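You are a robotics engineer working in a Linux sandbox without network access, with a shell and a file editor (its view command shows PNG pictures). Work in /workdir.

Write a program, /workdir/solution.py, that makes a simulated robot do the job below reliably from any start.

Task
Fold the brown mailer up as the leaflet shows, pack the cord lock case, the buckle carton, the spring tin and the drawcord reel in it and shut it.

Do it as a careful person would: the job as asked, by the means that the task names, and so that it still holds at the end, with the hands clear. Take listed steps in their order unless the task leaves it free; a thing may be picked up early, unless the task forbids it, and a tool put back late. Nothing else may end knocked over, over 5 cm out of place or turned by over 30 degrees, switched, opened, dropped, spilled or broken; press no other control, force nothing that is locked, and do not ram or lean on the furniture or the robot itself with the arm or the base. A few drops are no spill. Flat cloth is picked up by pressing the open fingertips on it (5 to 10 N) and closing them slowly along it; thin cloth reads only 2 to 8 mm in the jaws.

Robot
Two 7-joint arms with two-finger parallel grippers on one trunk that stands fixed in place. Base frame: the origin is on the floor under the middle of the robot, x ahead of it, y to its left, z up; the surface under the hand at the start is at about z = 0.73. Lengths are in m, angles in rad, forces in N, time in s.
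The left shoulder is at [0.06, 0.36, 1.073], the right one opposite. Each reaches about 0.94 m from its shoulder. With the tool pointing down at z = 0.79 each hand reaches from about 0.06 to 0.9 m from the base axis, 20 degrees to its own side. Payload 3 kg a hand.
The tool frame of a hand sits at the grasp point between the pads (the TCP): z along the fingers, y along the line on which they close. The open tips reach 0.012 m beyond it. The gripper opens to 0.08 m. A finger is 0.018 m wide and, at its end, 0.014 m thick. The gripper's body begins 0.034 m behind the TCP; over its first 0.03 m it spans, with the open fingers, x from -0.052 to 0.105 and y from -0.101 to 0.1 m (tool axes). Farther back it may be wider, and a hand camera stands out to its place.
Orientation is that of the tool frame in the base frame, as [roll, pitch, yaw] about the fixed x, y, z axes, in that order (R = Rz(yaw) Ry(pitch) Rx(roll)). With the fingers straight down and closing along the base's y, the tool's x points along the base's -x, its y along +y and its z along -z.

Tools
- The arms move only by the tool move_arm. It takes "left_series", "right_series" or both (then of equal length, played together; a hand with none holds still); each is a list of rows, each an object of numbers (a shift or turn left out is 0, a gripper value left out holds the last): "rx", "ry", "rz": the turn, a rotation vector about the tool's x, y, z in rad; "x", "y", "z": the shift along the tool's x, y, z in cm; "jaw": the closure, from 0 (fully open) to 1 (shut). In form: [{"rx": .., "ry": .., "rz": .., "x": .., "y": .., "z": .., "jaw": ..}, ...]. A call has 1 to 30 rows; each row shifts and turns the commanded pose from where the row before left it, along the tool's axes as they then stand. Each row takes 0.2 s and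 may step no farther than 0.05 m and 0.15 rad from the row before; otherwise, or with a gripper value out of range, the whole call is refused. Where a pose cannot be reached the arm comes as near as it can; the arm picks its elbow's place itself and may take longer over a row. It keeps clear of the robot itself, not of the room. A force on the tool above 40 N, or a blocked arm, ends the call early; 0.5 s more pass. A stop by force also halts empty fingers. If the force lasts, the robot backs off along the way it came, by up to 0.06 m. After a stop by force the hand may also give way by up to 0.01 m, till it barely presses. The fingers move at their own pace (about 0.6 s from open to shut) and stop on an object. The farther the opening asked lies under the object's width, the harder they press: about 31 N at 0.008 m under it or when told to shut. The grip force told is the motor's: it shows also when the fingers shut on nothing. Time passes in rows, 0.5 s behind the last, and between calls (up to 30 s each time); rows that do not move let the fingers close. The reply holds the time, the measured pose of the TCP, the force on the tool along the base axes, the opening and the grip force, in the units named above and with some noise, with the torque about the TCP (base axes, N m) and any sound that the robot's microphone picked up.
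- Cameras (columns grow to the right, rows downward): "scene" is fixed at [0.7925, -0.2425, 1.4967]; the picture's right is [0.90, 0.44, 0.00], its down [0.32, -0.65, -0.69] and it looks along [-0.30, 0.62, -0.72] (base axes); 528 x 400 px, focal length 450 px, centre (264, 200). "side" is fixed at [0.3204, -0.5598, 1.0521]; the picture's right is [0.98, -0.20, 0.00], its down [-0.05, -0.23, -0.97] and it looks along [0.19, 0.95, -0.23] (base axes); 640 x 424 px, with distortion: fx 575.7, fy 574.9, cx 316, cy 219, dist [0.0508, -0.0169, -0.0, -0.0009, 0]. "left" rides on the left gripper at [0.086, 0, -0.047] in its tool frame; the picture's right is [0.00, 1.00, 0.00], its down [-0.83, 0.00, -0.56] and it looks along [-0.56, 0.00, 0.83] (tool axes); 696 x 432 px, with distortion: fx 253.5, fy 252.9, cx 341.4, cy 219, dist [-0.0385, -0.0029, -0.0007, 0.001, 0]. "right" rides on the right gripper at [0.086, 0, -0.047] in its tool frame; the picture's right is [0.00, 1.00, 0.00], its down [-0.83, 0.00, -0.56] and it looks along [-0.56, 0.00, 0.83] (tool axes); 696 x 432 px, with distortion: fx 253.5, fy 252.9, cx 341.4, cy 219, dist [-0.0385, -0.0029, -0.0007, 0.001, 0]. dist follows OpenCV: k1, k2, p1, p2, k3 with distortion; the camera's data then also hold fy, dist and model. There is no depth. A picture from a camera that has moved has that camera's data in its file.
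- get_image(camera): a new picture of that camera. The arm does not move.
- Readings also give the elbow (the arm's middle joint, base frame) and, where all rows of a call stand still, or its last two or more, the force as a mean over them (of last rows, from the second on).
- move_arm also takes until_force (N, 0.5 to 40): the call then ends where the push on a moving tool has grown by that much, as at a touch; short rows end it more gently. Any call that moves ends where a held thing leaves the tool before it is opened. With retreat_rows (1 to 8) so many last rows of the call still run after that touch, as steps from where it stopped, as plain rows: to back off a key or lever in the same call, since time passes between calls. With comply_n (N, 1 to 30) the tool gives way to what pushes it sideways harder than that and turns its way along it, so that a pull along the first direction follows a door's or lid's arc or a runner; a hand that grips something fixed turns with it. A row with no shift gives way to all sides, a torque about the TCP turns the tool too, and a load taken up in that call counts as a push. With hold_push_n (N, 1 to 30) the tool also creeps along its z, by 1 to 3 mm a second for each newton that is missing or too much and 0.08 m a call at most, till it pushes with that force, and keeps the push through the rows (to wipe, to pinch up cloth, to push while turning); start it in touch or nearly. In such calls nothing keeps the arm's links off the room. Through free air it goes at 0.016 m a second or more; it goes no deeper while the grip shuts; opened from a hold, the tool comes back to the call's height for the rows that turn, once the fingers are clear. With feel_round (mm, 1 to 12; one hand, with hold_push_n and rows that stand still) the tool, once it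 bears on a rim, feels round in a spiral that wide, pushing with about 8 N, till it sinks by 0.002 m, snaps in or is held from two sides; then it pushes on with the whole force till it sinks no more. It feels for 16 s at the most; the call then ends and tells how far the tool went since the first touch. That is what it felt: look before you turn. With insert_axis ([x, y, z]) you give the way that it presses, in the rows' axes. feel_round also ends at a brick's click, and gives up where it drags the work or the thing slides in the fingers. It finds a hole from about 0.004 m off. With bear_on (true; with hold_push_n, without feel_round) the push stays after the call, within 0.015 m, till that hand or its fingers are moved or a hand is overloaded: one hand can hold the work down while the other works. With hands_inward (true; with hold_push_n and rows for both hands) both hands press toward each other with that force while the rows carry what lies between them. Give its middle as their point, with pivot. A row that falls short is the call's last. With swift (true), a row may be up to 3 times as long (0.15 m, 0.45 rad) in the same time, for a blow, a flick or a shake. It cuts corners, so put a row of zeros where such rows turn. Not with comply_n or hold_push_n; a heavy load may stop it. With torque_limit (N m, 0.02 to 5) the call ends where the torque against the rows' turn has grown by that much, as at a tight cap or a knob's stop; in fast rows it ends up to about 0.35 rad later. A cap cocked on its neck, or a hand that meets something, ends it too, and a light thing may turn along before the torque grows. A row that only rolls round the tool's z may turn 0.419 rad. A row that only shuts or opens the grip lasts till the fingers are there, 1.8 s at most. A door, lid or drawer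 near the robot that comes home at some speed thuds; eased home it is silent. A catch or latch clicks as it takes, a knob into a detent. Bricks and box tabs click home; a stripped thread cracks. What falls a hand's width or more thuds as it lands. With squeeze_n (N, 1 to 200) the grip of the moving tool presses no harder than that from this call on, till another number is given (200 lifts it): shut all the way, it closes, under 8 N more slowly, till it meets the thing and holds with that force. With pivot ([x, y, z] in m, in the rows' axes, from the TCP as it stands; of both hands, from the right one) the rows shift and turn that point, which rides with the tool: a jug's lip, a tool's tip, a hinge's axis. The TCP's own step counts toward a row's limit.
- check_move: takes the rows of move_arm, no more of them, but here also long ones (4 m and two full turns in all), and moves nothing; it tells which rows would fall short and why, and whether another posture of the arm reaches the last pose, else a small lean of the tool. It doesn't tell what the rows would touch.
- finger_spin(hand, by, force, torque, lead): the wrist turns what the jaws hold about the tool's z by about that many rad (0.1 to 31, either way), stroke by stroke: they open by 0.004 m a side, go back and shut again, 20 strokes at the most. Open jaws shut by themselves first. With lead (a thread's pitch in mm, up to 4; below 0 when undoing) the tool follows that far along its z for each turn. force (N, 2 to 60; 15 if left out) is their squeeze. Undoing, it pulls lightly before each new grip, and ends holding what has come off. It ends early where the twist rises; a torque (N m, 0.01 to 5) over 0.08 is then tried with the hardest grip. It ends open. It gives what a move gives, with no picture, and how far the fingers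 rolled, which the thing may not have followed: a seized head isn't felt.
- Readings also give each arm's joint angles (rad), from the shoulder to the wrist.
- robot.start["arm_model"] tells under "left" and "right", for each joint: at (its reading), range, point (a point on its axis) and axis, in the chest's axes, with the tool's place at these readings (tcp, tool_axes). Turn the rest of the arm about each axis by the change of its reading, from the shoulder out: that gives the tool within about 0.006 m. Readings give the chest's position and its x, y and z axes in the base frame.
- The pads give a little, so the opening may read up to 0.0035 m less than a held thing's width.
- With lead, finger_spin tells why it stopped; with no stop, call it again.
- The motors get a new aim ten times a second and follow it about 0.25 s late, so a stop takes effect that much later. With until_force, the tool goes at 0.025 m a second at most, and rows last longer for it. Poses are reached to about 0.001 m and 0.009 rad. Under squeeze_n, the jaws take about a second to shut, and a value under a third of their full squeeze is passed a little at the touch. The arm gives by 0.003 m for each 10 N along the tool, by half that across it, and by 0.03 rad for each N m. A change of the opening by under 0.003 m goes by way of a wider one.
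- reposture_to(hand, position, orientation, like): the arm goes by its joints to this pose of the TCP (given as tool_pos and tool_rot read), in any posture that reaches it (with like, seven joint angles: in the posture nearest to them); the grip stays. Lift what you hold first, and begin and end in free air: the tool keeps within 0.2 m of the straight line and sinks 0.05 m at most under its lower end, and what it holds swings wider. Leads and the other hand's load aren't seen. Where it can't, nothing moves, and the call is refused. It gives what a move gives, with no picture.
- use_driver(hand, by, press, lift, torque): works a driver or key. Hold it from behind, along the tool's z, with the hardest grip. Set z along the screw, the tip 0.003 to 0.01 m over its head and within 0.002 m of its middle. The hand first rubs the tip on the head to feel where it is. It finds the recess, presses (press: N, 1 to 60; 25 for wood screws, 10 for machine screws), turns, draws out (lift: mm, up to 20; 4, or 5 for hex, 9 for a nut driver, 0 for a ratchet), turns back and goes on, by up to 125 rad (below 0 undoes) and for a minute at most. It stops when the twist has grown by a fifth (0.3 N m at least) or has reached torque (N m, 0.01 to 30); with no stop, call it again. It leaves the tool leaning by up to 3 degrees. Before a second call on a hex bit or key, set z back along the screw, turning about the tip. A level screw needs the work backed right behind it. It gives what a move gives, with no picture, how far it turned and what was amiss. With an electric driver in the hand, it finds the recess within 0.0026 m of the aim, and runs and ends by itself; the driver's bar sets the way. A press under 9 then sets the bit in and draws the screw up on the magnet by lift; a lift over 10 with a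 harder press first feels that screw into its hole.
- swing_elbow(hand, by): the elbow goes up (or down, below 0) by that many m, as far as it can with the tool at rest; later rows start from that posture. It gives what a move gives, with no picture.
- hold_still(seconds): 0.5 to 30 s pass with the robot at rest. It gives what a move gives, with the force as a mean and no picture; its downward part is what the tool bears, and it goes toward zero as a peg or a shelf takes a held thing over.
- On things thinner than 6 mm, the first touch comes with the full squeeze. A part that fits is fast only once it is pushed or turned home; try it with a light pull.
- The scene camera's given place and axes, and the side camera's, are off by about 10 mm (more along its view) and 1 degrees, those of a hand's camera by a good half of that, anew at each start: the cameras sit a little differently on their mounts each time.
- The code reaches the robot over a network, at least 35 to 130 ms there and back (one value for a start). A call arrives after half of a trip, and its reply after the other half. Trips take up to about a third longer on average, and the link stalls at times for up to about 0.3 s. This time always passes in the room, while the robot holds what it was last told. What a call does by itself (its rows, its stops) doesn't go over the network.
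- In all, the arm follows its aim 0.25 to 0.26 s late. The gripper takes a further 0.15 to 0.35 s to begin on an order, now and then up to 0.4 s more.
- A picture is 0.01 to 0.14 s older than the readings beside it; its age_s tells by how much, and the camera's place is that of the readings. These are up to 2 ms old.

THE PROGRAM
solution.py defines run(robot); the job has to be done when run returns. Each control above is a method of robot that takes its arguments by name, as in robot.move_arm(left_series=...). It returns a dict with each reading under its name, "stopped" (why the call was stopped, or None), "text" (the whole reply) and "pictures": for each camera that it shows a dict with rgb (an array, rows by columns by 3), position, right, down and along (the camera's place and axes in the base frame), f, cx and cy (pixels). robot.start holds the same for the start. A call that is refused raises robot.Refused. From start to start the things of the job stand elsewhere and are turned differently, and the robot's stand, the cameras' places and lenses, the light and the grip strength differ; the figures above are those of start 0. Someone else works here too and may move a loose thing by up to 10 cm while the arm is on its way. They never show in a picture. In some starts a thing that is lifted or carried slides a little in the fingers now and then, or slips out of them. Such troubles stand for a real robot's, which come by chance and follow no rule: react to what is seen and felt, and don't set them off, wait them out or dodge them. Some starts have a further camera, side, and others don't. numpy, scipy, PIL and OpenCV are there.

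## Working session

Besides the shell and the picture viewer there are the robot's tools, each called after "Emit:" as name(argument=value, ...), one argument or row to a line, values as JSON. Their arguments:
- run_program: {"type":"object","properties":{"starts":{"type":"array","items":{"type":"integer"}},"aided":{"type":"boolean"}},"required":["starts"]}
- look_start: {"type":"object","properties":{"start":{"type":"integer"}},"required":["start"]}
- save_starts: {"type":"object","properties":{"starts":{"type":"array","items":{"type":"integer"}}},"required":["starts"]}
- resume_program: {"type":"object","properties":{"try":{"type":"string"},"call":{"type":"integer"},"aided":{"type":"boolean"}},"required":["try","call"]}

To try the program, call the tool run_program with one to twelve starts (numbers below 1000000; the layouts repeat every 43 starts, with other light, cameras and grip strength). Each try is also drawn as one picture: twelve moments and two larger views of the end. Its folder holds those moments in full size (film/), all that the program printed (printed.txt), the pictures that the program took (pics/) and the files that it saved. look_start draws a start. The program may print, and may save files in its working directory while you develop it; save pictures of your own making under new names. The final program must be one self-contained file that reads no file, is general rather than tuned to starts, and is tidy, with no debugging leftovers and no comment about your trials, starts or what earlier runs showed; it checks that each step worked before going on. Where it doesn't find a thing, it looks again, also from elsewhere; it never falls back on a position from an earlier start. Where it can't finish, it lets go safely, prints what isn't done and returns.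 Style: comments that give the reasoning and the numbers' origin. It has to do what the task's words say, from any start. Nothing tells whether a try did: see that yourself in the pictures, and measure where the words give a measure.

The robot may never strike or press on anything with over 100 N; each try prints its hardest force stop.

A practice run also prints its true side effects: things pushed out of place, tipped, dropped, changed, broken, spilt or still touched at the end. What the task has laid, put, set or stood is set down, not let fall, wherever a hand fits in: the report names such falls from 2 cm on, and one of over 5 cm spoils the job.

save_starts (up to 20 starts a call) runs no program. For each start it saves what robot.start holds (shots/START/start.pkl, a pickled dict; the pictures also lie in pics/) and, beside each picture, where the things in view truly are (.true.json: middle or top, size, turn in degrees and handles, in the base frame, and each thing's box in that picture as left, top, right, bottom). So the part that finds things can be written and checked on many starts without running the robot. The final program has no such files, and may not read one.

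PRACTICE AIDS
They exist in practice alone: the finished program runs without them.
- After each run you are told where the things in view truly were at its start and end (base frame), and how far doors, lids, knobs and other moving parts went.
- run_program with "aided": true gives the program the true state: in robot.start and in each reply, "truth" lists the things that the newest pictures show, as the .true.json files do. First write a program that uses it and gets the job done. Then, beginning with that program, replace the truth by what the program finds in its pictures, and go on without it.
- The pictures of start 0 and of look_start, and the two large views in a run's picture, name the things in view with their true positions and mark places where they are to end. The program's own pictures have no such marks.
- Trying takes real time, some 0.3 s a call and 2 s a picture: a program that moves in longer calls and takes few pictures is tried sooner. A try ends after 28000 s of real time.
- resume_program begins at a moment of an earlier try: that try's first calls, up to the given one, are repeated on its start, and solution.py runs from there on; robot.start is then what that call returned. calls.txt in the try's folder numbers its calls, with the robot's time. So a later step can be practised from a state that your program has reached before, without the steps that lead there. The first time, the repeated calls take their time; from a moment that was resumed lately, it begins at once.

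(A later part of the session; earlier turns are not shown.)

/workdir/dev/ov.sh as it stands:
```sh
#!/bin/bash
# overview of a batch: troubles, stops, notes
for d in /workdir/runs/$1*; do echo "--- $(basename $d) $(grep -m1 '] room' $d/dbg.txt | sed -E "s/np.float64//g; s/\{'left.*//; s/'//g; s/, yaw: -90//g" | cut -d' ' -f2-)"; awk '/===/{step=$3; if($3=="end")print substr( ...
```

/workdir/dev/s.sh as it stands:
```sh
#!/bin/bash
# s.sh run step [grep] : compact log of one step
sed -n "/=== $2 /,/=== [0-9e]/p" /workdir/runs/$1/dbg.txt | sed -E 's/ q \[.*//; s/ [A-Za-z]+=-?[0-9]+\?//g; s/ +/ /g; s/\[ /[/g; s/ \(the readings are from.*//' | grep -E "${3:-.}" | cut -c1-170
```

```bash
cd /workdir; for d in runs/064_* runs/065_*; do r=$(basename $d); dev/s.sh $r 16 2>/dev/null | grep -E "LOOK r|shut_lid:[0-9]+ r \[0 -3[38]" | sed -n 2,4p | sed -E 's/ (l|r)(I|P|O|fe|be)=[0-9]+//g; s/shut_lid:[0-9]+ r//; s/r[PI][0-9]+\([-+0-9]+\)//g; s/\[[0-9]+\]//' | cut -c1-105 | tr '\n' ' ' | sed -E "s/^/${r:2:1}-${r:9} /; s/ +/ /g"; echo; done | grep LOOK; ls runs/065_start40/film
```

```text
4-24 LOOK r 1.00 err(-0.9,1.0) -0.5 [0 -33 87] e [0.2 -1.3 0.2] F [-1.3 -3.2 1.6] w 42.7 | lW=93 L=76 T=99 rW=93 F=90 M(1,-1,1) y0 t0 [0 -38 80] e [0.5 0.1 0.1] F [0.7 0.5 1.9] w 49.4 | lW=93 L=90 T=88 rW=93 F=89 M(1,-1,1) y0 t0 
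4-25 LOOK r 0.99 err(0.4,0.8) -0.2 T50(+3) [0 -33 87] e [-0.4 -2. 1.8] F [0.7 -3.7 2.2] w 42.4 | rW=93 L=73 F=89 T=103 lW=94 M(-0,-1,1) y0 t0 [0 -38 80] e [0.2 0.4 0.7] F [-0.3 0.6 1.7] w 50.2 | rW=93 L=86 F=89 T=92 lW=94 M(-0,-1,1) y0 t0 
4-28 LOOK r 1.00 err(-0.4,0.9) 0.2 T50(+3) [0 -33 87] e [-0.4 -0.9 0.5] F [0.7 -3.5 1.7] w 42.7 | rW=94 L=77 T=98 F=89 lW=96 M(0,-1,1) y-0 t0 [0 -38 80] e [-0.4 -0.2 -0.1] F [-0.2 0.3 2.1] w 49.4 | rW=94 L=90 T=88 F=89 lW=96 M(0,-1,1) y-0 t0 
4-31 LOOK r 0.98 err(-1.1,-0.1) -0.0 T50(+3) [0 -33 87] e [0.1 -1.9 0.2] F [0. -4.2 1.2] w 41.1 | rW=95 L=77 T=95 lW=96 F=89 M(1,1,1) y0 t0 [0 -38 80] e [0.4 0.2 -0.4] F [1.1 0.9 2. ] w 50.2 | rW=95 L=90 T=88 lW=96 F=89 M(1,1,1) y0 t0 
4-33 LOOK r 1.00 err(1.4,1.2) 0.6 T40(-5) [0 -33 87] e [-0.4 -0.9 0. ] F [-2.2 -3.9 2.2] w 42.9 | F=90 rW=95 lW=94 L=77 T=98 M(-1,-0,1) y0 t0 [0 -38 80] e [-1.1 0.4 0.4] F [0.5 0.8 1.4] w 49.8 | F=90 rW=95 lW=94 L=90 T=88 M(-1,-0,1) y0 t0 
4-34 LOOK r 0.98 err(-0.5,-0.3) 0.0 [0 -33 87] e [-0.7 -1.2 -0.6] F [-0.4 -3.2 1.2] w 42.3 | F=89 rW=94 lW=93 T=96 L=78 M(1,1,1) y-0 t0 [0 -38 80] e [-0.4 0.4 -0.6] F [-1.9 0.8 1.8] w 50.3 | F=89 rW=94 lW=93 T=88 L=90 M(1,1,1) y-0 t0 
4-35 LOOK r 0.98 err(-0.5,1.3) -0.1 [0 -33 87] e [-1.1 -2.1 -0.1] F [-0.4 -4.5 2.5] w 43.0 | L=78 rW=94 F=90 lW=93 T=97 M(0,-0,1) y0 t0 [0 -38 80] e [-0.4 0.9 -0.5] F [0.2 1.4 0.5] w 49.3 | L=89 rW=94 F=89 lW=93 T=90 M(0,-0,1) y0 t0 
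4-37 LOOK r 1.00 err(-0.7,-0.2) -0.4 lI92(+3) [0 -33 87] e [-0.7 -2.1 1.3] F [-1.3 -3.5 1.9] w 42.3 | F=89 lW=93 L=73 rW=97 T=101 M(1,1,1) y0 t0 [0 -38 80] e [-0.1 -0.2 0.8] F [-0.4 0.7 1.6] w 50.2 | F=89 lW=93 L=85 rW=97 T=93 M(2,1,1) y0 t0 
4-38 LOOK r 1.00 err(1.0,0.6) 0.3 lP88(-7) lI92(+7) T50(+3) [0 -33 87] e [-1.1 -1.6 -0.3] F [2.6 -5.5 1.5] w 42.7 | L=78 T=101 rW=95 lW=94 F=89 M(-1,-1,1) y-0 t0 [0 -38 80] e [-1. 0.2 1.6] F [-0.6 2. 1.2] w 50.8 | L=87 T=91 rW=95 lW=94 F=89 M(-1,-1,1) y-0 t0 
5-17 LOOK r 0.99 err(0.3,1.6) 0.3 [0 -33 87] e [0.2 -1.3 0.5] F [-0.1 -3.8 2.3] w 42.0 | F=89 lW=94 L=73 rW=94 T=106 M(-0,-1,1) y-0 t0 [0 -38 80] e [0.4 0.6 -0.5] F [1.2 0.8 2.4] w 50.5 | F=89 lW=94 L=86 rW=94 T=92 M(-0,-2,1) y-0 t0 
5-29 LOOK r 1.00 err(-0.5,1.7) -0.0 lP88(-7) lI92(+6) T53(+6) [0 -33 87] e [-0.8 -1.3 -0.6] F [-1.2 -5.3 1.7] w 42.4 | rW=95 L=80 F=89 T=100 lW=94 M(1,-2,1) y0 t0 [0 -38 80] e [1.3 -0.5 -0.9] F [-0.2 0.9 1.1] w 50.5 | rW=95 L=90 F=89 T=88 lW=94 M(1,-2,1) y0 t0 
5-30 LOOK r 0.97 err(-1.4,1.9) 0.4 lP88(-7) lI92(+7) T52(+5) [0 -33 87] e [-0.8 -1.1 0.8] F [2.1 -4.6 1.3] w 42.9 | F=90 L=77 lW=93 T=101 rW=95 M(1,-1,1) y1 t0 [0 -38 80] e [-0. 0.6 -0.5] F [-0.6 1. 2.3] w 49.5 | F=90 L=89 lW=93 T=89 rW=95 M(1,-1,1) y1 t0 
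5-32 LOOK r 0.99 err(-1.3,0.3) -0.1 T44(-5) [0 -33 87] e [-0.7 -1.3 -0.9] F [1.1 -3. 1.9] w 42.4 | L=76 rW=94 F=89 lW=94 T=101 M(1,-0,1) y0 t0 [0 -38 80] e [-0.3 1.7 0.1] F [-0.6 2.7 3.2] w 50.8 | L=88 rW=94 F=89 lW=94 T=91 M(1,-0,1) y0 t0 
5-40 LOOK r 1.00 err(-0.3,-0.1) -0.3 [0 -33 87] e [-1.4 -1. 10.2] F [4.1 -2.9 27.2] w 44.0 | F=90 lW=94 L=69 rW=94 T=94 M(0,1,1) y0 t0 [0 -38 80] e [0.2 -0.3 0.5] F [0.4 1.6 1.6] w 49.9 | F=91 lW=94 L=87 rW=94 T=53 M(0,1,1) y0 t0 
5-42 LOOK r 0.98 err(0.7,2.2) 0.3 [0 -33 87] e [-0.6 -2.4 0.7] F [1.9 -4.8 2.4] w 42.1 | lW=96 L=77 T=99 rW=94 F=89 M(-1,-1,1) y1 t0 [0 -38 80] e [0. 0.5 1.7] F [-0.6 1.1 3.8] w 50.2 | lW=96 L=87 T=91 rW=94 F=89 M(-1,-1,1) y-0 t0 
5-47 LOOK r 0.96 err(-0.9,1.8) 0.1 lP88(-7) lI92(+7) T55(+8) [0 -33 87] e [-0.9 -1.2 1. ] F [0.1 -3.3 0.9] w 42.0 | lW=95 F=89 L=72 T=108 rW=95 M(1,-2,1) y-0 t0 [0 -38 80] e [0.3 1.7 1.8] F [-1.4 1.4 2.1] w 50.4 | lW=95 F=89 L=84 T=94 rW=95 M(1,-2,1) y-0 t0 
5-50 LOOK r 0.97 err(1.0,1.1) -0.4 [0 -33 87] e [-0.3 -3.2 1.1] F [-0.7 -4.5 1. ] w 42.9 | T=104 L=74 lW=94 rW=94 F=89 M(-1,-1,1) y0 t0 [0 -38 80] e [0. 0.2 0.6] F [-0.2 1.1 1.8] w 50.2 | T=94 L=85 lW=93 rW=94 F=89 M(-1,-1,1) y0 t0 
00_0s.png
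01_38s.png
02_83s.png
03_106s.png
04_162s.png
05_217s.png
06_304s.png
07_378s.png
08_528s.png
09_655s.png
10_852s.png
11_908s.png
```

```bash
cd /workdir; for r in 30 45; do dev/s.sh 065_start$r 1 | cut -c1-120 | grep -E "SPOT|pick|room:|shift" | head -14; echo; done; dev/s.sh 065_start30 5 | grep -E "raise_flap|left ears" | cut -c1-170 | head -9; dev/s.sh 065_start32 5 | grep -B3 -A3 "passed its"| cut -c1-170; dev/ov.sh 065_start32 | grep limit
```

```text
[16] pick:1156 l [460 325 130] e [-0.5 -0.3 -0.1] F [0.4 -0.2 0.4] w 56.8 | M(456,84,1) y-53 t0
[17] SPOT spring tin (461,326) err(3.0,-0.5) 0 score 0.85
[18] pick:1169 l [461 326 53] e [0.2 -0.2 -1.1] F [-0.1 0. -0.1] w 56.8 | M(456,84,1) y-53 t0
[19] pick:1170 l [461 326 23] e [-0.6 0.6 -0.5] F [0.2 0. 0.2] w 56.8 | M(456,84,1) y-53 t0
[20] pick:1171 l [461 326 23] e [-0.7 0.6 -0.4] F [0.5 0.6 0.4] w 0.0 | M(456,84,1) y-53 t0
making room: the spring tin is not in the jaws
[28] pick:1156 l [461 326 130] e [-0.7 -0.6 0.5] F [-0.8 0.4 1.3] w 57.3 | M(456,84,1) y-53 t0
[29] SPOT spring tin (387,315) err(1.1,-1.4) 0 score 0.80
[32] pick:1156 l [387 315 130] e [0.8 -0.6 -1. ] F [-0.4 0.1 -0.2] w 57.3 | M(456,84,1) y-53 t0
[33] SPOT spring tin (388,318) err(2.1,2.2) 0 score 0.85
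[34] pick:1169 l [388 318 53] e [-0.5 1.9 -0.2] F [0.3 0.1 0.1] w 57.3 | M(456,84,1) y-53 t0
[35] pick:1170 l [388 318 23] e [0.2 0.4 -1.7] F [0.8 0.7 0.2] w 57.3 | M(456,84,1) y-53 t0
[36] pick:1171 l [388 318 23] e [0.2 0.4 -1.6] F [-0.1 0.4 0.2] w 39.3 | M(456,84,1) y-53 t0
[37] pick:1174 l [388 318 57] e [0.1 -0.8 -0.4] F [0.8 0.8 -0.8] w 39.3 | M(456,84,1) y-53 t0

[16] pick:1156 l [699 482 130] e [-0.3 -1.2 -1. ] F [-0.1 -0.9 0. ] w 57.0 | M(510,26,1) y-126 t0
[17] SPOT spring tin (695,492) err(-1.9,5.3) 0 score 0.87
[18] pick:1169 l [696 488 53] e [0.9 0.1 0.4] F [0.2 -0.2 1.1] w 57.0 | M(510,26,1) y-126 t0
[19] pick:1170 l [696 488 23] e [0.2 0.5 0.2] F [-0.5 0.1 0.3] w 57.0 | M(510,26,1) y-126 t0
[20] pick:1171 l [696 488 23] e [0.1 0.5 0.2] F [0.1 -0.3 -0.6] w 0.1 | M(510,26,1) y-126 t0
making room: the spring tin is not in the jaws
[28] pick:1156 l [696 488 130] e [0.4 1. -0.7] F [-0.3 -0.2 0.4] w 56.7 | M(510,26,1) y-126 t0
[29] SPOT spring tin (754,449) err(-0.0,7.4) 0 score 0.72
[33] pick:1156 l [754 449 130] e [0.7 -0.7 0.5] F [-0.2 -0.6 0.5] w 56.7 | M(510,26,1) y-126 t0
[34] SPOT spring tin (754,447) err(-0.5,5.2) 0 score 0.84
[35] pick:1169 l [754 447 53] e [2.1 1.8 0.9] F [-0.7 -0.2 -0.6] w 56.7 | M(510,26,1) y-126 t0
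[36] pick:1170 l [754 447 23] e [0.9 0.5 -0.4] F [0.5 0.1 0. ] w 56.7 | M(510,26,1) y-126 t0
[37] pick:1171 l [754 447 23] e [0.8 0.5 -0.5] F [0. 0. -0.2] w 39.6 | M(510,26,1) y-126 t0
[38] pick:1174 l [740 422 57] e [-0.5 1.2 -0.2] F [-0.5 -0.4 -0.8] w 39.6 | M(510,26,1) y-126 t0

[114] === 5 folding in the left ears t=253 real 424
[148] raise_flap:1718 r [74 109 235] e [-0.5 0. 0.5] F [-1.1 -0.1 -0.6] w 2.8 | B=68 lbe=75 lfe=67 M(8,-2,82) y1 t3
[149] raise_flap:1720 l [-222 -15 65] e [-0. 0.2 -0.2] F [-0.2 -0.6 0.3] w 0.0 | B=68 lbe=75 lfe=67 M(9,0,82) y1 t3
[150] raise_flap:1721 r [74 88 152] e [2.5 1.6 1.9] F [1.2 0.4 5.2] w 2.8 | lbe=75 L=5 lfe=67 M(2,-5,2) y1 t0
[150] raise_flap:1721 l [-194 -15 66] e [1.5 -0.8 -0.2] F [-0.4 -0.3 0.2] w 0.0 | lbe=75 L=5 lfe=67 M(3,-3,2) y1 t0
[151] raise_flap:1726 l [-103 -28 104] e [0.2 -1.2 -0.6] F [0.1 -0.1 0.2] w 0.0 | F=70 lbe=75 L=5 lfe=67 M(3,-3,2) y-0 t0
[153] raise_flap:1728 l [-214 -28 72] e [1.4 0.2 -2.5] F [0.4 -1. 0. ] w 0.0 | B=72 lbe=75 L=5 lfe=67 M(3,-3,2) y-0 t0
[154] raise_flap:1729 l [-214 -28 297] e [-0.4 -0.5 -1.4] F [-0.1 -0.3 -0.9] w 0.0 | B=72 L=6 M(3,-3,2) y-0 t0
folding in the left ears: the left outer wall stands at 2 degrees
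  4: [75] STOP stopped in row 2 (right hand): the force on the tool passed its limit at 40 N 
```

```bash
cd /workdir; wc -l src/*.py; cat src/g_fold.py
```

```text
   181 src/a_geo.py
   184 src/b_see.py
   137 src/c_find.py
   372 src/d_arm.py
   204 src/e_bot.py
   262 src/f_items.py
   704 src/g_fold.py
    45 src/h_run.py
  2089 total


# ---------------------------------------------------------------- raising the front and back walls
# A crease springs back: bent to an angle, it comes to rest at about 0.6 of what that angle has over 14 degrees.
# So whatever has to stay up by itself is bent well beyond its place. Waypoints are in the mailer's frame.

def turned_round(way):
    """The same waypoints with the camera on the other side of the fingers."""
    return [(w[0], w[1] @ np.diag([-1.0, -1.0, 1.0]), *w[2:]) for w in way]


def variants():
    """The ways of doing a thing from either side, with the camera either way round."""
    return [lambda way, side=side, turn=turn: turn(on_side(side, way)) for side in (1, -1) for turn in (list, turned_round)]


# The corners of the shut fingertips' end, in the tool frame.
TIP_CORNERS = np.array([(x, y, TIP) for x in (-9, 9) for y in (-13.5, 13.5)])


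def wedge(turn, roll, tilt, y, z):
    """The shut fingertips before the front wall, with their foremost corner at y and their lowest at z."""
    R = rot(X, tilt) @ rot(Y, roll) @ rot(Z, turn) @ down(-Y)
    corners = TIP_CORNERS @ R.T
    return vec(35, y - corners[:, 1].max(), z - corners[:, 2].min()), R, 0


def under_front(angle, reach):
    """The leaning fingertips' foremost corner on the front wall's outside, at this reach from its crease."""
    return wedge(0, 0, 25, -55.5 - reach * cos(angle) - HALF_CARD * sin(angle), reach * sin(angle) - 7.6)


WRIGGLE = [wedge(*w) for w in ((-8, 5, 3, -109.5, 0), (-8, 11, 5, -109, 0), (0, 11, 6, -109, 0), (8, 11, 7, -108.5, 0),
                               (8, 8, 15, -107.5, 0), (8, 4, 24, -105, 0), (4, 0, 25, -102, 3))]


def lift_edge(bot, hand, variant):
    """The fingertips are too blunt to slip under card that lies flat. So one is pressed against the edge (at
    y = -113) and carries it up by friction as the hand rolls; the hand then swivels the other in below it."""
    bot.go(hand, variant([wedge(-8, 0, 2, -121, 4)]), step=8)
    bot.go(hand, variant([wedge(-8, 0, 2, -120, 0)] * 2 + [wedge(-8, 0, 2, -109.5, 0)]), step=2, again=0)
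    # Where the edge is as seen, it holds the hand back by 3 mm; the rest is what the look was off by.
    off = 0
    while off < 6 and bot.short(hand)[1] + 3 > 1.2:
        bot.shift(hand, 2 * Y, step=2, again=0)
        off += 2
    off += bot.short(hand)[1] + 3
    bot.go(hand, variant([moved(w, y=off) for w in WRIGGLE]), step=1.5, turn=0.035, again=0)
    # The edge may stay caught on the fingertips' corner. So it is only lifted till it will rest 30 mm high.
    bot.go(hand, variant([under_front(a, np.interp(a, [20, 35, 65], [49, 48, 52])) for a in range(20, 66, 5)]), step=6)
    bot.go(hand, variant([under_front(*p) for p in ((45, 52), (25, 54), (18, 70))]), step=12)


def raise_front(bot):
    """One hand holds the blank down; the other works its fingertips under the front wall and pushes it over."""
    rest = bot.state.get('front', 0)
    if rest > 44:
        return
    push = [under_front(14, 68)] + [under_front(a, 42) for a in range(22, 108, 5)]
    work = [wedge(-8, 0, 2, -124, 20), *WRIGGLE, push[8], push[-1], under_front(30, 85)]
    # The holding fingertips touch at z = 18, behind the rising wall. Out of line with the push, they let the blank swivel.
    holds = [(abs(x - 35) / 14, [(vec(x, y, z), lean(away, tilt) @ down(camera * away), 78) for z in (50, 23, 14)])
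             for x, y, away in ((35, 40, Y), (35, 72, X), (35, 72, -X), (0, 40, Y), (75, 72, X), (-5, 72, -X), (-40, 72, -X), (-75, 72, -X))
             for tilt, camera in ((25, 1), (25, -1), (38, -1))]
    options = []
    for worker in OTHER:
        bot.set_frame(worker, bot.state)
        options += [(*bot.plan(worker, variant(work)), worker, variant) for variant in variants()]
    least, best = UNREACHABLE, None
    for q, cost, worker, variant in sorted(options, key=lambda option: option[1]):
        for swivel, hold in holds:
            if cost + swivel < least:
                swept = bot.arm[worker].balls(q)
                total = cost + swivel + bot.plan(OTHER[worker], variant(hold), None, swept)[1]
                if total < least:
                    least, best = total, (worker, variant, variant(hold), swept)
    if not best:
        raise Trouble('the front wall is out of reach')
    worker, variant, hold, swept = best
    holder = OTHER[worker]
    bot.approach(holder, hold, swept)
    bot.holding[holder] = 'base'
    bot.go(holder, hold[1:2], step=15)
    bot.go(holder, hold[2:], step=4)
    bot.press(holder, 28)
    # Leaning, it has pushed the blank along; drawn back a little, it is ready to take the other hand's push.
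    bot.shift(holder, -1.5 * Y)
    bot.approach(worker, variant(work))
    bot.expect({'front': max(rest, 20)})
    if rest < 22:
        lift_edge(bot, worker, variant)
    bot.go(worker, variant(push), step=7)
    bot.wait(3)
    bot.go(worker, variant(push[:1:-3] + work[-1:]), step=15)
    bot.rise(worker)
    bot.check(worker, {'front': (55, 44, 80)})
    bot.park(worker)
    bot.release(holder)
    bot.rise(holder)


def front_grip(angle, lift=0, opening=None, up=50, x=63, tilt=25):
    """The jaws on the front wall, which stands at this angle; the hand leans outward along the wall."""
    Q = rot(X, 90 - angle)
    return vec(x, -55.5, HALF_CARD + lift) + Q @ Z * up, Q @ lean(X, tilt) @ down(X), opening


def rocked(state, way):
    """Waypoints on the front wall, where the lid's weight has rocked the base up about the back crease."""
    Q, hinge = rot(X, -state.get('base', 0)), vec(0, 55.5, HALF_CARD)
    return [(hinge + Q @ (p - hinge), Q @ R, opening) for p, R, opening in way]


def pinch(bot, hand, way, kind, leave_room=None):
    """Comes in along the way's first two waypoints and shuts the jaws on the card."""
    bot.approach(hand, way, leave_room)
    bot.holding[hand] = kind
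    bot.go(hand, way[1:2], step=15)
    bot.grip(hand, 0)
    still_pinched(bot, hand)


def still_pinched(bot, hand):
    if not 1.5 < bot.width(hand) < 8:
        raise Trouble(f'the {hand} hand has no hold of the {bot.holding[hand]}')


def carry_places(start, goal, step=20):
    """The places that the blank passes, turning about its middle (y = 80), which goes straight."""
    def middle(place):
        return vec(place['x'] - 80 * sin(place['yaw']), place['y'] + 80 * cos(place['yaw']))

    turn = wrap(goal['yaw'] - start['yaw'])
    places = []
    for share in np.linspace(0, 1, 2 + int(max(distance(start, goal), 4 * abs(turn)) / step)):
        (x, y), yaw = middle(start) + share * (middle(goal) - middle(start)), start['yaw'] + share * turn
        places.append({'x': x + 80 * sin(yaw), 'y': y - 80 * cos(yaw), 'yaw': yaw})
    return places


def bring(bot, goal):
    """Carries the mailer to the goal by its front wall, in two goes where one arm cannot turn it so far."""
    def way_of(hand, variant, tilt, places):
        angle = max(64, bot.state['front'])
        # Lifted by 45 mm it clears what lies about; the tuck's end trails on the table.
        grips = variant([front_grip(a, lift, w, up, 58, tilt) for a, lift, w, up in
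                         ((angle, 0, 44, 95), (angle, 0, 44, 49), (max(angle, 70), 45, 0, 49), (max(angle, 70), 0, 0, 49))])
        way = rocked(bot.state, grips[:2])
        for place, grip in [(place, grips[2]) for place in places] + [(places[-1], grips[3])]:
            R = rot(Z, place['yaw'])
            way.append(bot.to_frame(hand, (vec(place['x'], place['y'], TABLE) + R @ grip[0], R @ grip[1])))
        return way

    for _ in range(3):
        if near(bot.state, goal, bot.leeway, 0.3 * bot.leeway):
            return
        for hand in OTHER:
            bot.release(hand)
            bot.set_frame(hand, bot.state)
        whole = carry_places(bot.state, goal, 60)
        options = []
        for penalty, places in ((0, whole), (8, whole[:len(whole) // 2 + 1])):
            options += [(bot.plan(hand, way_of(hand, variant, tilt, places))[1] + penalty, hand, variant, tilt, places)
                        for hand in OTHER for variant in variants() for tilt in (0, 25)]
            cost, *best = min(options, key=lambda option: option[0])
            if cost < 8:
                break
        hand, places = best[0], best[-1]
        pinch(bot, hand, way_of(*best), 'front wall')
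        way = way_of(*best)
        bot.go(hand, way[2:-1], step=20, turn=0.1)
        bot.go(hand, way[-1:], step=12)
        bot.expect(places[-1])
        bot.release(hand)
        bot.rise(hand)
        bot.look([hand], {'front': 15})
    if not near(bot.state, goal, 20, 6):
        raise Trouble('the mailer is not at the place of work')


def tip_up_base(bot):
    """The back wall has no free edge to get under. So the lid is held down and the base is swung up about the
    back crease by the front wall; laid down again, it leaves the lid standing off the table."""
    def grip(angle, opening=None, up=48):
        return front_grip(angle, 0, opening, up, 55, 0)

    def tipped(angle):
        # The front wall leans back meanwhile, so that the hand can stay nearly upright.
        return moved(grip(angle + np.interp(angle, [0, 25, 65], [72, 50, 30])), y=111 * (1 - cos(angle)), z=111 * sin(angle))

    if bot.state.get('back', 0) > 12 and bot.state['front'] > 62:
        return
    bring(bot, bot.first_place)
    angle = max(64, bot.state['front'])
    hold = [(vec(*p), lean(-X, 25) @ down(-X), 70) for p in
            ((-64, 165, 40), (-64, 165, 22), (-64, 165, 12), (-64, 165, 32), (-194, 165, 82), (-194, 125, 182))]
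    work = rocked(bot.state, [grip(angle, 44, 95), grip(angle)]) + [tipped(25), tipped(50), tipped(65), grip(125)]
    bot.set_frame('right', bot.state)
    bot.approach('left', hold, bot.sweep('right', work))
    bot.holding['left'] = 'lid'
    bot.go('left', hold[1:2])
    bot.go('left', hold[2:3] * 2, step=4)
    pinch(bot, 'right', work, 'front wall')
    bot.expect({'base': 14, 'back': 14, 'lid': 5})
    bot.go('right', [tipped(a) for a in [*range(0, 65, 5), *range(65, 29, -5)]], step=12)
    bot.go('left', hold[3:])
    del bot.holding['left']
    bot.go('right', [tipped(a) for a in range(25, -1, -5)], step=12)
    still_pinched(bot, 'right')
    bot.go('right', [grip(a) for a in [*range(79, 126, 7), 125]])
    bot.wait(4)
    bot.go('right', [grip(a) for a in range(121, 71, -7)])
    bot.release('right')
    bot.rise('right')
    bot.check('right', {'front': (70, 62, 85), 'back': (18, 10, 40), 'base': (16, -5, 40)})


def raise_back(bot):
    """The left hand's fingers get under the tuck's end and push lid and back wall over; the right holds a flap down."""
    def push(angle, reach, tilt, up=0):
        """The fingers' side, `up` mm from their end, at this reach from the back crease."""
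        point = vec(np.interp(angle, [70, 110], [40, -45]), 55.5 + reach * cos(angle), reach * sin(angle))
        return touching(point, lean(Y, tilt) @ down(-Y), (9, 0, TIP - up), 0)

    def under_tuck(angle):
        # The tuck's end (217 mm out) is let slide down the fingers: friction then helps to lift it and cannot jam it.
        return push(angle, 217, np.interp(angle, [20, 60], [15, 33]), np.interp(angle - rest, [0, 8, 40], [30, 22, 15]))

    if bot.state['back'] > 65:
        return
    bring(bot, bot.first_place)
    # The holding hand stands clear of the wing's sweep, and upright, so that its camera passes over low things.
    hold = [(vec(188, 0, z), down(X), 80) for z in (55, 19, 12)]
    bot.approach('right', hold)
    bot.holding['right'] = 'flap'
    bot.go('right', hold[1:2], step=12)
    bot.go('right', hold[2:], step=4)
    bot.press('right', 22)
    bot.expect({'base': 0})
    rest = bot.state['back'] + 0.73 * bot.state.get('lid', 0)
    under = [moved(under_tuck(rest), y=20, z=40), moved(under_tuck(rest), y=10)] + [under_tuck(a) for a in np.arange(rest + 8, 62, 8)]
    # Pushed there, the lid's crease bears 0.7 of the back crease's load and bends by 10 degrees without giving. Nearer
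    # in it would bear less, but on the way the fingertips catch in the tuck's crease (166 mm out) and buckle the lid.
    over = [push(a, np.interp(a, [70, 80], [195, 188]), np.interp(a, [120, 140], [35, 25])) for a in (*range(70, 131, 10), 139)]
    bot.approach('left', under + over)
    bot.go('left', under[1:] + over[:-1], step=20)
    bot.go('left', over[-1:], step=8)
    bot.wait(12)
    bot.expect({'back': 74})
    bot.go('left', over[::-1] + [push(55, 215, 20)], step=30)
    bot.rise('left')
    bot.release('right')
    bot.rise('right')
    bot.check('right', {'back': (76, 65, 90), 'lid': (4, -8, 14)})


# ---------------------------------------------------------------- ears and side walls
# Waypoints are written for the right side and mirrored for the left.

def lid_grip(hand, angle, lift=0, opening=None, out=0, bend=0):
    """The jaws on the lid's upper corner, the back wall standing at this angle."""
    Q, way_in = rot(X, angle + bend), unit([-1, -1, 0])
    crease = vec(0, 55.5, HALF_CARD + lift) + rot(X, angle) @ Y * 58
    return on_side(SIDE[hand], [(crease + Q @ (vec(74, 99.5, 0) - out * way_in), Q @ axes(way_in, -Z), opening)])[0]


def hold_lid(bot, hand):
    """Takes the lid's corner, where the hand is out of the other's way, slides the mailer to the place of work
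    and presses it down."""
    if bot.holding.get(hand) == 'lid':
        return
    if not near(bot.state, bot.place, 200, 15):
        bring(bot, bot.place)
    angle, bend = bot.state['back'], bot.state.get('lid', 0)
    bot.set_frame(hand, bot.state)
    way = [lid_grip(hand, angle, 0, 60, 70, bend), lid_grip(hand, angle, bend=bend)]
    shift = rot(Z, -bot.state['yaw']) @ vec(bot.place['x'] - bot.state['x'], bot.place['y'] - bot.state['y'], 0)
    pinch(bot, hand, way + [moved(lid_grip(hand, *p), *shift) for p in ((92, 0), (70, 85))], 'lid')
    if not near(bot.state, bot.place, 0.75 * bot.leeway, 0.2 * bot.leeway):
        bot.release(OTHER[hand])
        bot.set_frame(hand, bot.place)
        bot.go(hand, [lid_grip(hand, angle, 2, bend=bend)], step=15, turn=0.05)
        bot.expect(bot.place)
    bot.go(hand, [lid_grip(hand, angle, -4, bend=bend)], step=2)
    bot.go(hand, [lid_grip(hand, 82, -4)], step=6)
    bot.expect({'back': 82, 'lid': 0})


def back_ear_start(angle):
    """The rear finger's pad behind the back ear; the open jaws then reach round it."""
    out = rot(Z, -0.6 * max(angle, 0)) @ X
    opening = np.interp(angle, [10, 50], [44, 26])
    point = vec(90, 59, 32) + rot(Z, -angle) @ vec(35, HALF_CARD, 0)
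    return touching(point, lean(out, 22) @ down(out), (-9, -opening / 2, TIP), opening)


def back_ear_push(angle):
    """The inner finger of the open hand against the back ear, 38 mm from its crease."""
    along, normal = rot(Z, -angle) @ X, rot(Z, -angle) @ Y
< truncated lines 310-398 >
...hand, on_side(side, up[::-2] + [moved(up[0], 30)]), step=30)
    bot.rise(hand)
    bot.check(hand, {f'{hand} outer wall': (46, 30, 70)})
    still_pinched(bot, holder)


def prepare_side(bot, hand):
    """Folds in the ears of this hand's side, and leaves the side flap resting half raised."""
    holder = OTHER[hand]
    if bot.state.get(f'{hand} outer wall', 0) > 28:
        return
    hold_lid(bot, holder)
    fold_ears(bot, hand)
    raise_flap(bot, hand)
    # If the lid has slid in the jaws, it is taken anew for the next step.
    if np.abs(bot.to_frame(holder, (vec(bot.state['x'], bot.state['y'], TABLE), np.eye(3)))[0]).max() > 5:
        bot.release(holder)


# ---------------------------------------------------------------- rolling the side walls in

def straddle(pad, z, opening, y=-12):
    """The jaws across the side wall, the inner pad at x = pad and the fingertips at z."""
    return vec(pad + opening / 2, y, z + TIP), down(-Y), opening


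def corner_grip(x, y, z, opening, turn, tilt=0, roll=0):
    """The jaws aslant across the front corner, given by the outer finger's pad."""
    out, along = rot(Z, -turn) @ X, rot(Z, -turn) @ Y
    return touching(vec(x, y, z), lean(out, tilt) @ lean(-along, roll) @ down(-along), (0, -opening / 2, TIP), opening)


def flap_upright(bot, hand):
    """Waypoints from beside the resting flap till it stands nearly upright, with the hand turning meanwhile."""
    # The ears press the flap down as their walls are set upright. At 14 degrees the fingertips graze the table.
    angle = bot.state[f'{hand} outer wall']
    angle = 14 if angle < 36 else min(angle - 13, 50)
    # While the hand is low it leans little, so that its camera passes over what stands beside the work.
    ramp = [flap_ramp(a, np.interp(a, [14, 35, 48], [12, 25, 35])) for a in np.linspace(angle, 60, 5)]
    return [moved(ramp[0], 25, 0, 40), moved(ramp[0], 25)] + ramp + [flap_peg(135, 91, 35, 30, -25)]


def wall_angles(hand, *angles):
    return dict(zip((f'{hand} outer wall', f'{hand} wall top', f'{hand} inner wall'), angles))


def is_curled(bot, hand):
    """Whether the flap has been rolled before and has sprung back."""
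    return wrap(bot.state.get(f'{hand} wall top', 0) + bot.state.get(f'{hand} inner wall', 0) - 90) > -20


def push_curled(bot, hand, y):
    """The outer finger pushes a curled flap upright; the inner one then comes over its end and presses it down."""
    def grips(*places):
        return on_side(SIDE[hand], [corner_grip(x, y, z, opening, 0, tilt) for x, z, opening, tilt in places])

    # The hand tips outward meanwhile, or the inner finger would meet the flap's end and unroll it.
    upright = grips((156, 90, 80, 0), (156, 30, 80, 0), (128, 40, 80, 5), (110, 47, 80, 10), (96, 50, 80, 15))
    over = grips(*[(96, 50, 50, 15)] * 4, (97, 46, 50, 0), (97, 35, 50, 0))
    bot.approach(hand, upright + over)
    bot.go(hand, upright[1:], step=10)
    bot.go(hand, over, step=5, turn=0.06)


def set_front(bot, hand, angle, tilt):
    """Pinches the front wall, if it is not held yet, and presses it down at this angle."""
    if bot.holding.get(hand) != 'front wall':
        way = [front_grip(bot.state['front'], 0, opening, up, 68, tilt) for opening, up in ((50, 100), (None, 50))]
        pinch(bot, hand, on_side(SIDE[hand], way), 'front wall')
    bot.go(hand, on_side(SIDE[hand], [front_grip(angle, -3.5, x=68, tilt=tilt)] * 2), step=2)
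    bot.expect({'front': min(angle, 89)})


def seat_wall(bot, hand, y):
    """Closes the jaws on the doubled wall and presses its top down with the palm till both tabs click home."""
    def both_pads(z, opening, x=90):
        return straddle(x - opening / 2, z, opening, y)

    def go(way, **options):
        bot.go(hand, on_side(SIDE[hand], way), **options)

    bot.clicks = 0
    go([straddle(*p, y) for p in ((52, 33, 45), (57, 28, 40), (62, 24, 35), (67, 22, 30), (72, 22, 24), (78, 22, 18))], step=4)
    go([both_pads(20, 14, 88)] * 2, step=6)
    # The wall is three cards thick, 9.4 mm. A hard grip would pry its top up.
    bot.holding[hand] = 'side wall'
    bot.grip(hand, 0, squeeze=10)
    if bot.width(hand) > 20:
        raise Trouble(f'the {hand} inner wall is jammed')
    if bot.width(hand) < 6:
        bot.expect(wall_angles(hand, 18, 30, 0))
        raise Trouble(f'the {hand} flap has slipped past the finger')
    if bot.holding[OTHER[hand]] == 'lid':
        # The front ear props the wall's top up unless the front wall is upright. The back ear is now
        # clamped in the doubled wall, so the other hand is free to change over.
        bot.expect({**wall_angles(hand, 90, 85, 95), 'front': 83, 'back': 87, 'lid': 3})
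        try:
            set_front(bot, OTHER[hand], 90, 27)
        except (Trouble, bot.robot.Refused):
            bot.release(OTHER[hand])
            set_front(bot, OTHER[hand], 90, 21)
    # The tabs slip into their slots only while the wall is held loosely.
    for light in (9, 7, 4):
        bot.grip(hand, light)
        go([both_pads(12, light)], step=3)
        go([both_pads(9, light)] * 2, step=3)
        go([both_pads(9, 14)] * 3)
        go([straddle(70, 9, 30, y)] * 2 + [straddle(70, 25, 30, y)])
        if bot.clicks >= 2:
            break
        go([both_pads(20, 14, 88)] * 2, step=6)
        bot.grip(hand, 0)
    bot.park(OTHER[hand])
    bot.release(hand)
    bot.rise(hand)
    # Where clicks were missed, the look has to tell.
    if bot.clicks < 2:
        bot.check(hand, wall_angles(hand, (90, 80, 100), (86, 60, 120), (94, 60, 130)))
    bot.settle({**wall_angles(hand, 90, 88, 92), f'{hand} front ear': 90, f'{hand} back ear': 90})
    bot.look([hand])


def roll_wall(bot, hand, fold, y):
    """Lets fold() put the flap over the ears, then seats it. Let go of too soon, a flap springs back curled."""
    try:
        if is_curled(bot, hand):
            push_curled(bot, hand, y)
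        else:
            fold(bot)
        seat_wall(bot, hand, y)
    except Trouble:
        if is_curled(bot, hand):
            bot.expect({**wall_angles(hand, 42, 52, 62), **({'front': 68, 'back': 70} if hand == 'right' else {})})
        raise


def fold_right_flap(bot):
    """The ears fit under the wall's top only if the front and back walls stand upright. The left hand sets the
    back wall so; the right catches the front wall with its outer finger while the inner one folds the flap over."""
    up = flap_upright(bot, 'right') + [flap_peg(*p) for p in ((128, 93, 35, 60, -25), (120, 94, 32, 90, -28),
                                                              (107, 95, 26, 110, -30), (95, 96, 18, 125, -34))]
    catch = [corner_grip(120, -78, 76, 56, 55, 20, 4)] + [
        corner_grip(*p, 66, 70, 23, 12) for p in ((110, -90, 68), (100, -92, 58), (92, -90, 49), (92, -74, 49), (92, -54.5, 49))]
    fold = [corner_grip(*p) for p in ((93, -54, 48, 64, 60, 18, 12), (94, -53.5, 47, 60, 50, 11, 12), (95, -52.5, 43, 56, 43, 4, 8))]
    square = [corner_grip(*p) for p in ((97, -53, 42, 54, 25), (98, -50, 42, 52, 10), (98, -40, 40, 50, 0), (97, -22, 35, 50, 0))]
    bot.approach('right', up + catch + fold + square)
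    bot.go('right', up[1:] + catch[:2], step=11)
    bot.go('left', [lid_grip('left', 92, -6, bend=-1)], step=8)
    bot.go('right', catch[2:], step=8)
    bot.expect(wall_angles('right', 90, 90, 30))
    bot.go('right', fold, step=5, turn=0.08)
    bot.go('right', square, step=6, turn=0.1)


def fold_left_flap(bot):
    """The outer finger pushes the flap over, the inner one draws its end down inside."""
    up = flap_upright(bot, 'left') + [flap_peg(*p) for p in ((128, 93, 35, 60, -20), (120, 94, 32, 90, -12),
                                                             (107, 95, 26, 90, -12), (95, 96, 18, 90, -12))]
    over = [straddle(*p) for p in ((90, 98, 50), (72, 88, 50), (60, 76, 50), (50, 63, 55))]
    inside = [straddle(*p) for p in ((48, 50, 55), (47, 44, 50), (47, 35, 50))]
    bot.approach('left', on_side(-1, up + over + inside))
    # Till the flap is up, the front wall is drawn outward: upright, its ear would dig into the flap and jam it.
    set_front(bot, 'right', 84, 25)
    bot.go('left', on_side(-1, up[1:]), step=12)
    set_front(bot, 'right', 90, 25)
    bot.expect(wall_angles('left', 90, 90, 30))
    bot.go('left', on_side(-1, over), step=8)
    bot.go('left', on_side(-1, inside), step=5)


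def roll_right(bot):
    if 'right inner wall' not in bot.settled:
        hold_lid(bot, 'left')
        if is_curled(bot, 'right'):
            bot.go('left', [lid_grip('left', 92, -6, bend=-1)], step=8)
            bot.expect({'back': 87, 'lid': 3})
        roll_wall(bot, 'right', fold_right_flap, -22)


def roll_left(bot):
    """The right wall now keeps the back wall up."""
    if 'left inner wall' not in bot.settled:
        bot.release('left')
        bring(bot, bot.place)
        set_front(bot, 'right', 90, 25)
        roll_wall(bot, 'left', fold_left_flap, -12)
    bot.settle({'front': 89, 'base': 0})


# ---------------------------------------------------------------- shutting the lid

def sideways(tilt=75):
    return lean(X, tilt) @ down(-X)


def hold_ledge(bot, hand):
    """Lays both fingers on a side wall's top (61 mm high) and presses with about 20 N. They spread as wide as
    that side's wing allows, so that the mailer cannot swivel."""
    y, opening = (-1, 76) if f'{hand} wing' in bot.settled else (-17, 50)

    def ledge(z):
        return touching(vec(91, y, 61 + z), sideways(79), (-9, 0, TIP), opening)

    if bot.holding.get(hand) == 'ledge':
        return
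    way = on_side(SIDE[hand], [moved(ledge(30), 50), ledge(12), ledge(0), ledge(-8)])
    bot.approach(hand, way)
    bot.holding[hand] = 'ledge'
    bot.go(hand, way[1:3], step=25)
    bot.go(hand, way[3:] * 2, step=3)


def turn_tuck(bot, most, lid_rest):
    """The left hand pinches the tuck and turns it about its crease, while the lid gives way backward."""
    def grip(lid, tuck, out=0, opening=None):
        R, Q = lean(X, 55) @ down(-X), rot(X, lid + tuck)
        return vec(0, 55.5, 59.5) + rot(X, lid) @ Z * 107.6 + Q @ (vec(62, 0, 35) - out * R[:, 2]), Q @ R, opening

    hold_ledge(bot, 'right')
    start = bot.state['back'] + bot.state['lid'] - 90, bot.state.get('tuck', 0)
    bent, rest = (-12, most), (lid_rest - 5, 50)
    pinch(bot, 'left', on_side(-1, [grip(*start, 50, 50), grip(*start), grip(*bent), grip(*rest, 60)]), 'tuck')
    bot.go('left', on_side(-1, [grip(*angles) for angles in
                                [*np.linspace(start, bent, 12), *[bent] * 4, *np.linspace(bent, rest, 7)]]))
    bot.grip('left', 24)
    bot.go('left', on_side(-1, [grip(*rest, 60)]))
    del bot.holding['left']
    bot.rise('left')
    bot.expect({'lid': lid_rest})
    bot.check('left', {'tuck': (46, 30, 70)})


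def bend_tuck(bot):
    if bot.state.get('tuck', 0) < 30:
        bring(bot, bot.place)
        turn_tuck(bot, 100, 4)


def bend_wing(bot, hand):
    """A finger pushes the wing round from behind; the jaws then squeeze it flat on the lid, so that it rests at 93."""
    def push(angle):
        opening, reach = np.interp(angle, [30, 70, 90, 135], [10, 40, 40, 28]), np.interp(angle, [60, 90, 135], [40, 27, 32])
        # The front finger pushes first, with its outer face; from 90 degrees on it pulls with its pad.
        spot = (9, -opening / 2 - np.interp(angle, [70, 90], [13.5, 0]), TIP)
        return touching(vec(82, 55.5, 120) + rot(Z, -angle) @ vec(reach, HALF_CARD, 0), sideways(), spot, opening)

    def go(way, **options):
        bot.go(hand, on_side(SIDE[hand], way), **options)

    if bot.state.get(f'{hand} wing', 0) > 84:
        return
    bring(bot, bot.place)
    hold_ledge(bot, OTHER[hand])
    behind = moved(push(-12), y=22)
    bot.approach(hand, on_side(SIDE[hand], [moved(behind, 40), behind, push(50), push(135)]))
    go([behind])
    go([push(a) for a in range(0, 91, 10)], step=8)
    go([push(a) for a in range(99, 136, 9)], step=6)
    (x, _, z), R, _ = moved(push(135), -3)
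    go([(vec(x, 51, z), R, 18), (vec(x, 53, z), R, 10)])
    go([(vec(x, 54, z), R, 3)] * 6)
    go([(vec(x, 45, z), R, 50)] * 3 + [(vec(x + 90, 45, z), R, 50)])
    bot.rise(hand)
    bot.check(hand, {f'{hand} wing': (95, 84, 115)})
    bot.settle({f'{hand} wing': 95})


def shut_lid(bot):
    """The right hand's open jaws stand like a roof over the lid's front edge: the front finger bends the tuck
    in, then the rear one presses the lid down till the tuck is behind the front wall."""
    def on_lid(slope):
        point = vec(68, 55.5, 59.5) + rot(X, -slope) @ vec(0, -90, HALF_CARD)
        return touching(point, sideways(), (-9, -13.5, TIP), 0)

    def roof(slope, tuck, tilt, opening):
        """The front pad on the tuck, 30 mm from its crease. The back wall gives way by 3 mm."""
        point = vec(0, 58.5, 59.5) + rot(X, -slope) @ (-107.6 * Y + rot(X, tuck) @ vec(0, -30, HALF_CARD))
        return touching(point, lean(-Y, tilt) @ down(X), (0, opening / 2, TIP), opening)

    def flat(y, z):
        """Upright, given by the rear pad."""
        return touching(vec(0, y, z), down(X), (0, -25, TIP), 50)

    if bot.state['lid'] < 18:
        bring(bot, bot.place)
    hold_ledge(bot, 'left')
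    bot.release('right')
    if bot.state['lid'] < 18:
        # The lid is first pushed down from behind, so that it rests leaning forward.
        bot.approach('right', [moved(on_lid(98), 60), on_lid(98), on_lid(30)])
        bot.go('right', [on_lid(98)])
        bot.go('right', [on_lid(a) for a in range(90, 29, -5)], step=10)
        bot.go('right', [on_lid(a) for a in range(40, 71, 10)] + [moved(on_lid(70), 40, 0, 30)])
        bot.expect({'lid': 27})
    slope, tuck = 180 - bot.state['back'] - bot.state['lid'], bot.state['tuck']
    if slope > 20:
        # The rear finger keeps well off the lid at first: it would catch in the tuck's crease.
        low = max(slope - 12, 35)
        bend = [roof(*r) for r in np.linspace((slope, tuck, 0, 60), (low, 104, 0, 56), 7)]
        # Opened by 42 mm and tipped by 46 degrees less the lid's slope, the jaws have both fingertips on the card.
        lower = [roof(s, 106, 46 - s, 42) for s in np.linspace(low, 20, 7)]
        bot.approach('right', [moved(bend[0], z=30)] + bend + lower)
        bot.go('right', bend + lower, step=4, turn=0.06)
        # The rear finger keeps the lid down while the front one rises clear of the front wall.
        _, y, z = lower[-1][0] + lower[-1][1] @ vec(0, -21, TIP)
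        bot.go('right', [flat(y, z - 3), flat(y - 5, 68)], step=4, turn=0.06)
    else:
        bot.approach('right', [flat(-30, 110), flat(-30, 60)])
    bot.go('right', [flat(-30, 59.5)] * 2, step=4)
    bot.wait(2)
    bot.rise('right')
    bot.release('left')
    bot.rise('left')
    bot.expect({'lid': 180 - bot.state['back'], 'tuck': 90})
    bot.look_from_both_sides()
    if abs(bot.state['back'] + bot.state['lid'] - 180) > 10:
        raise Trouble('the lid has not stayed shut')
```

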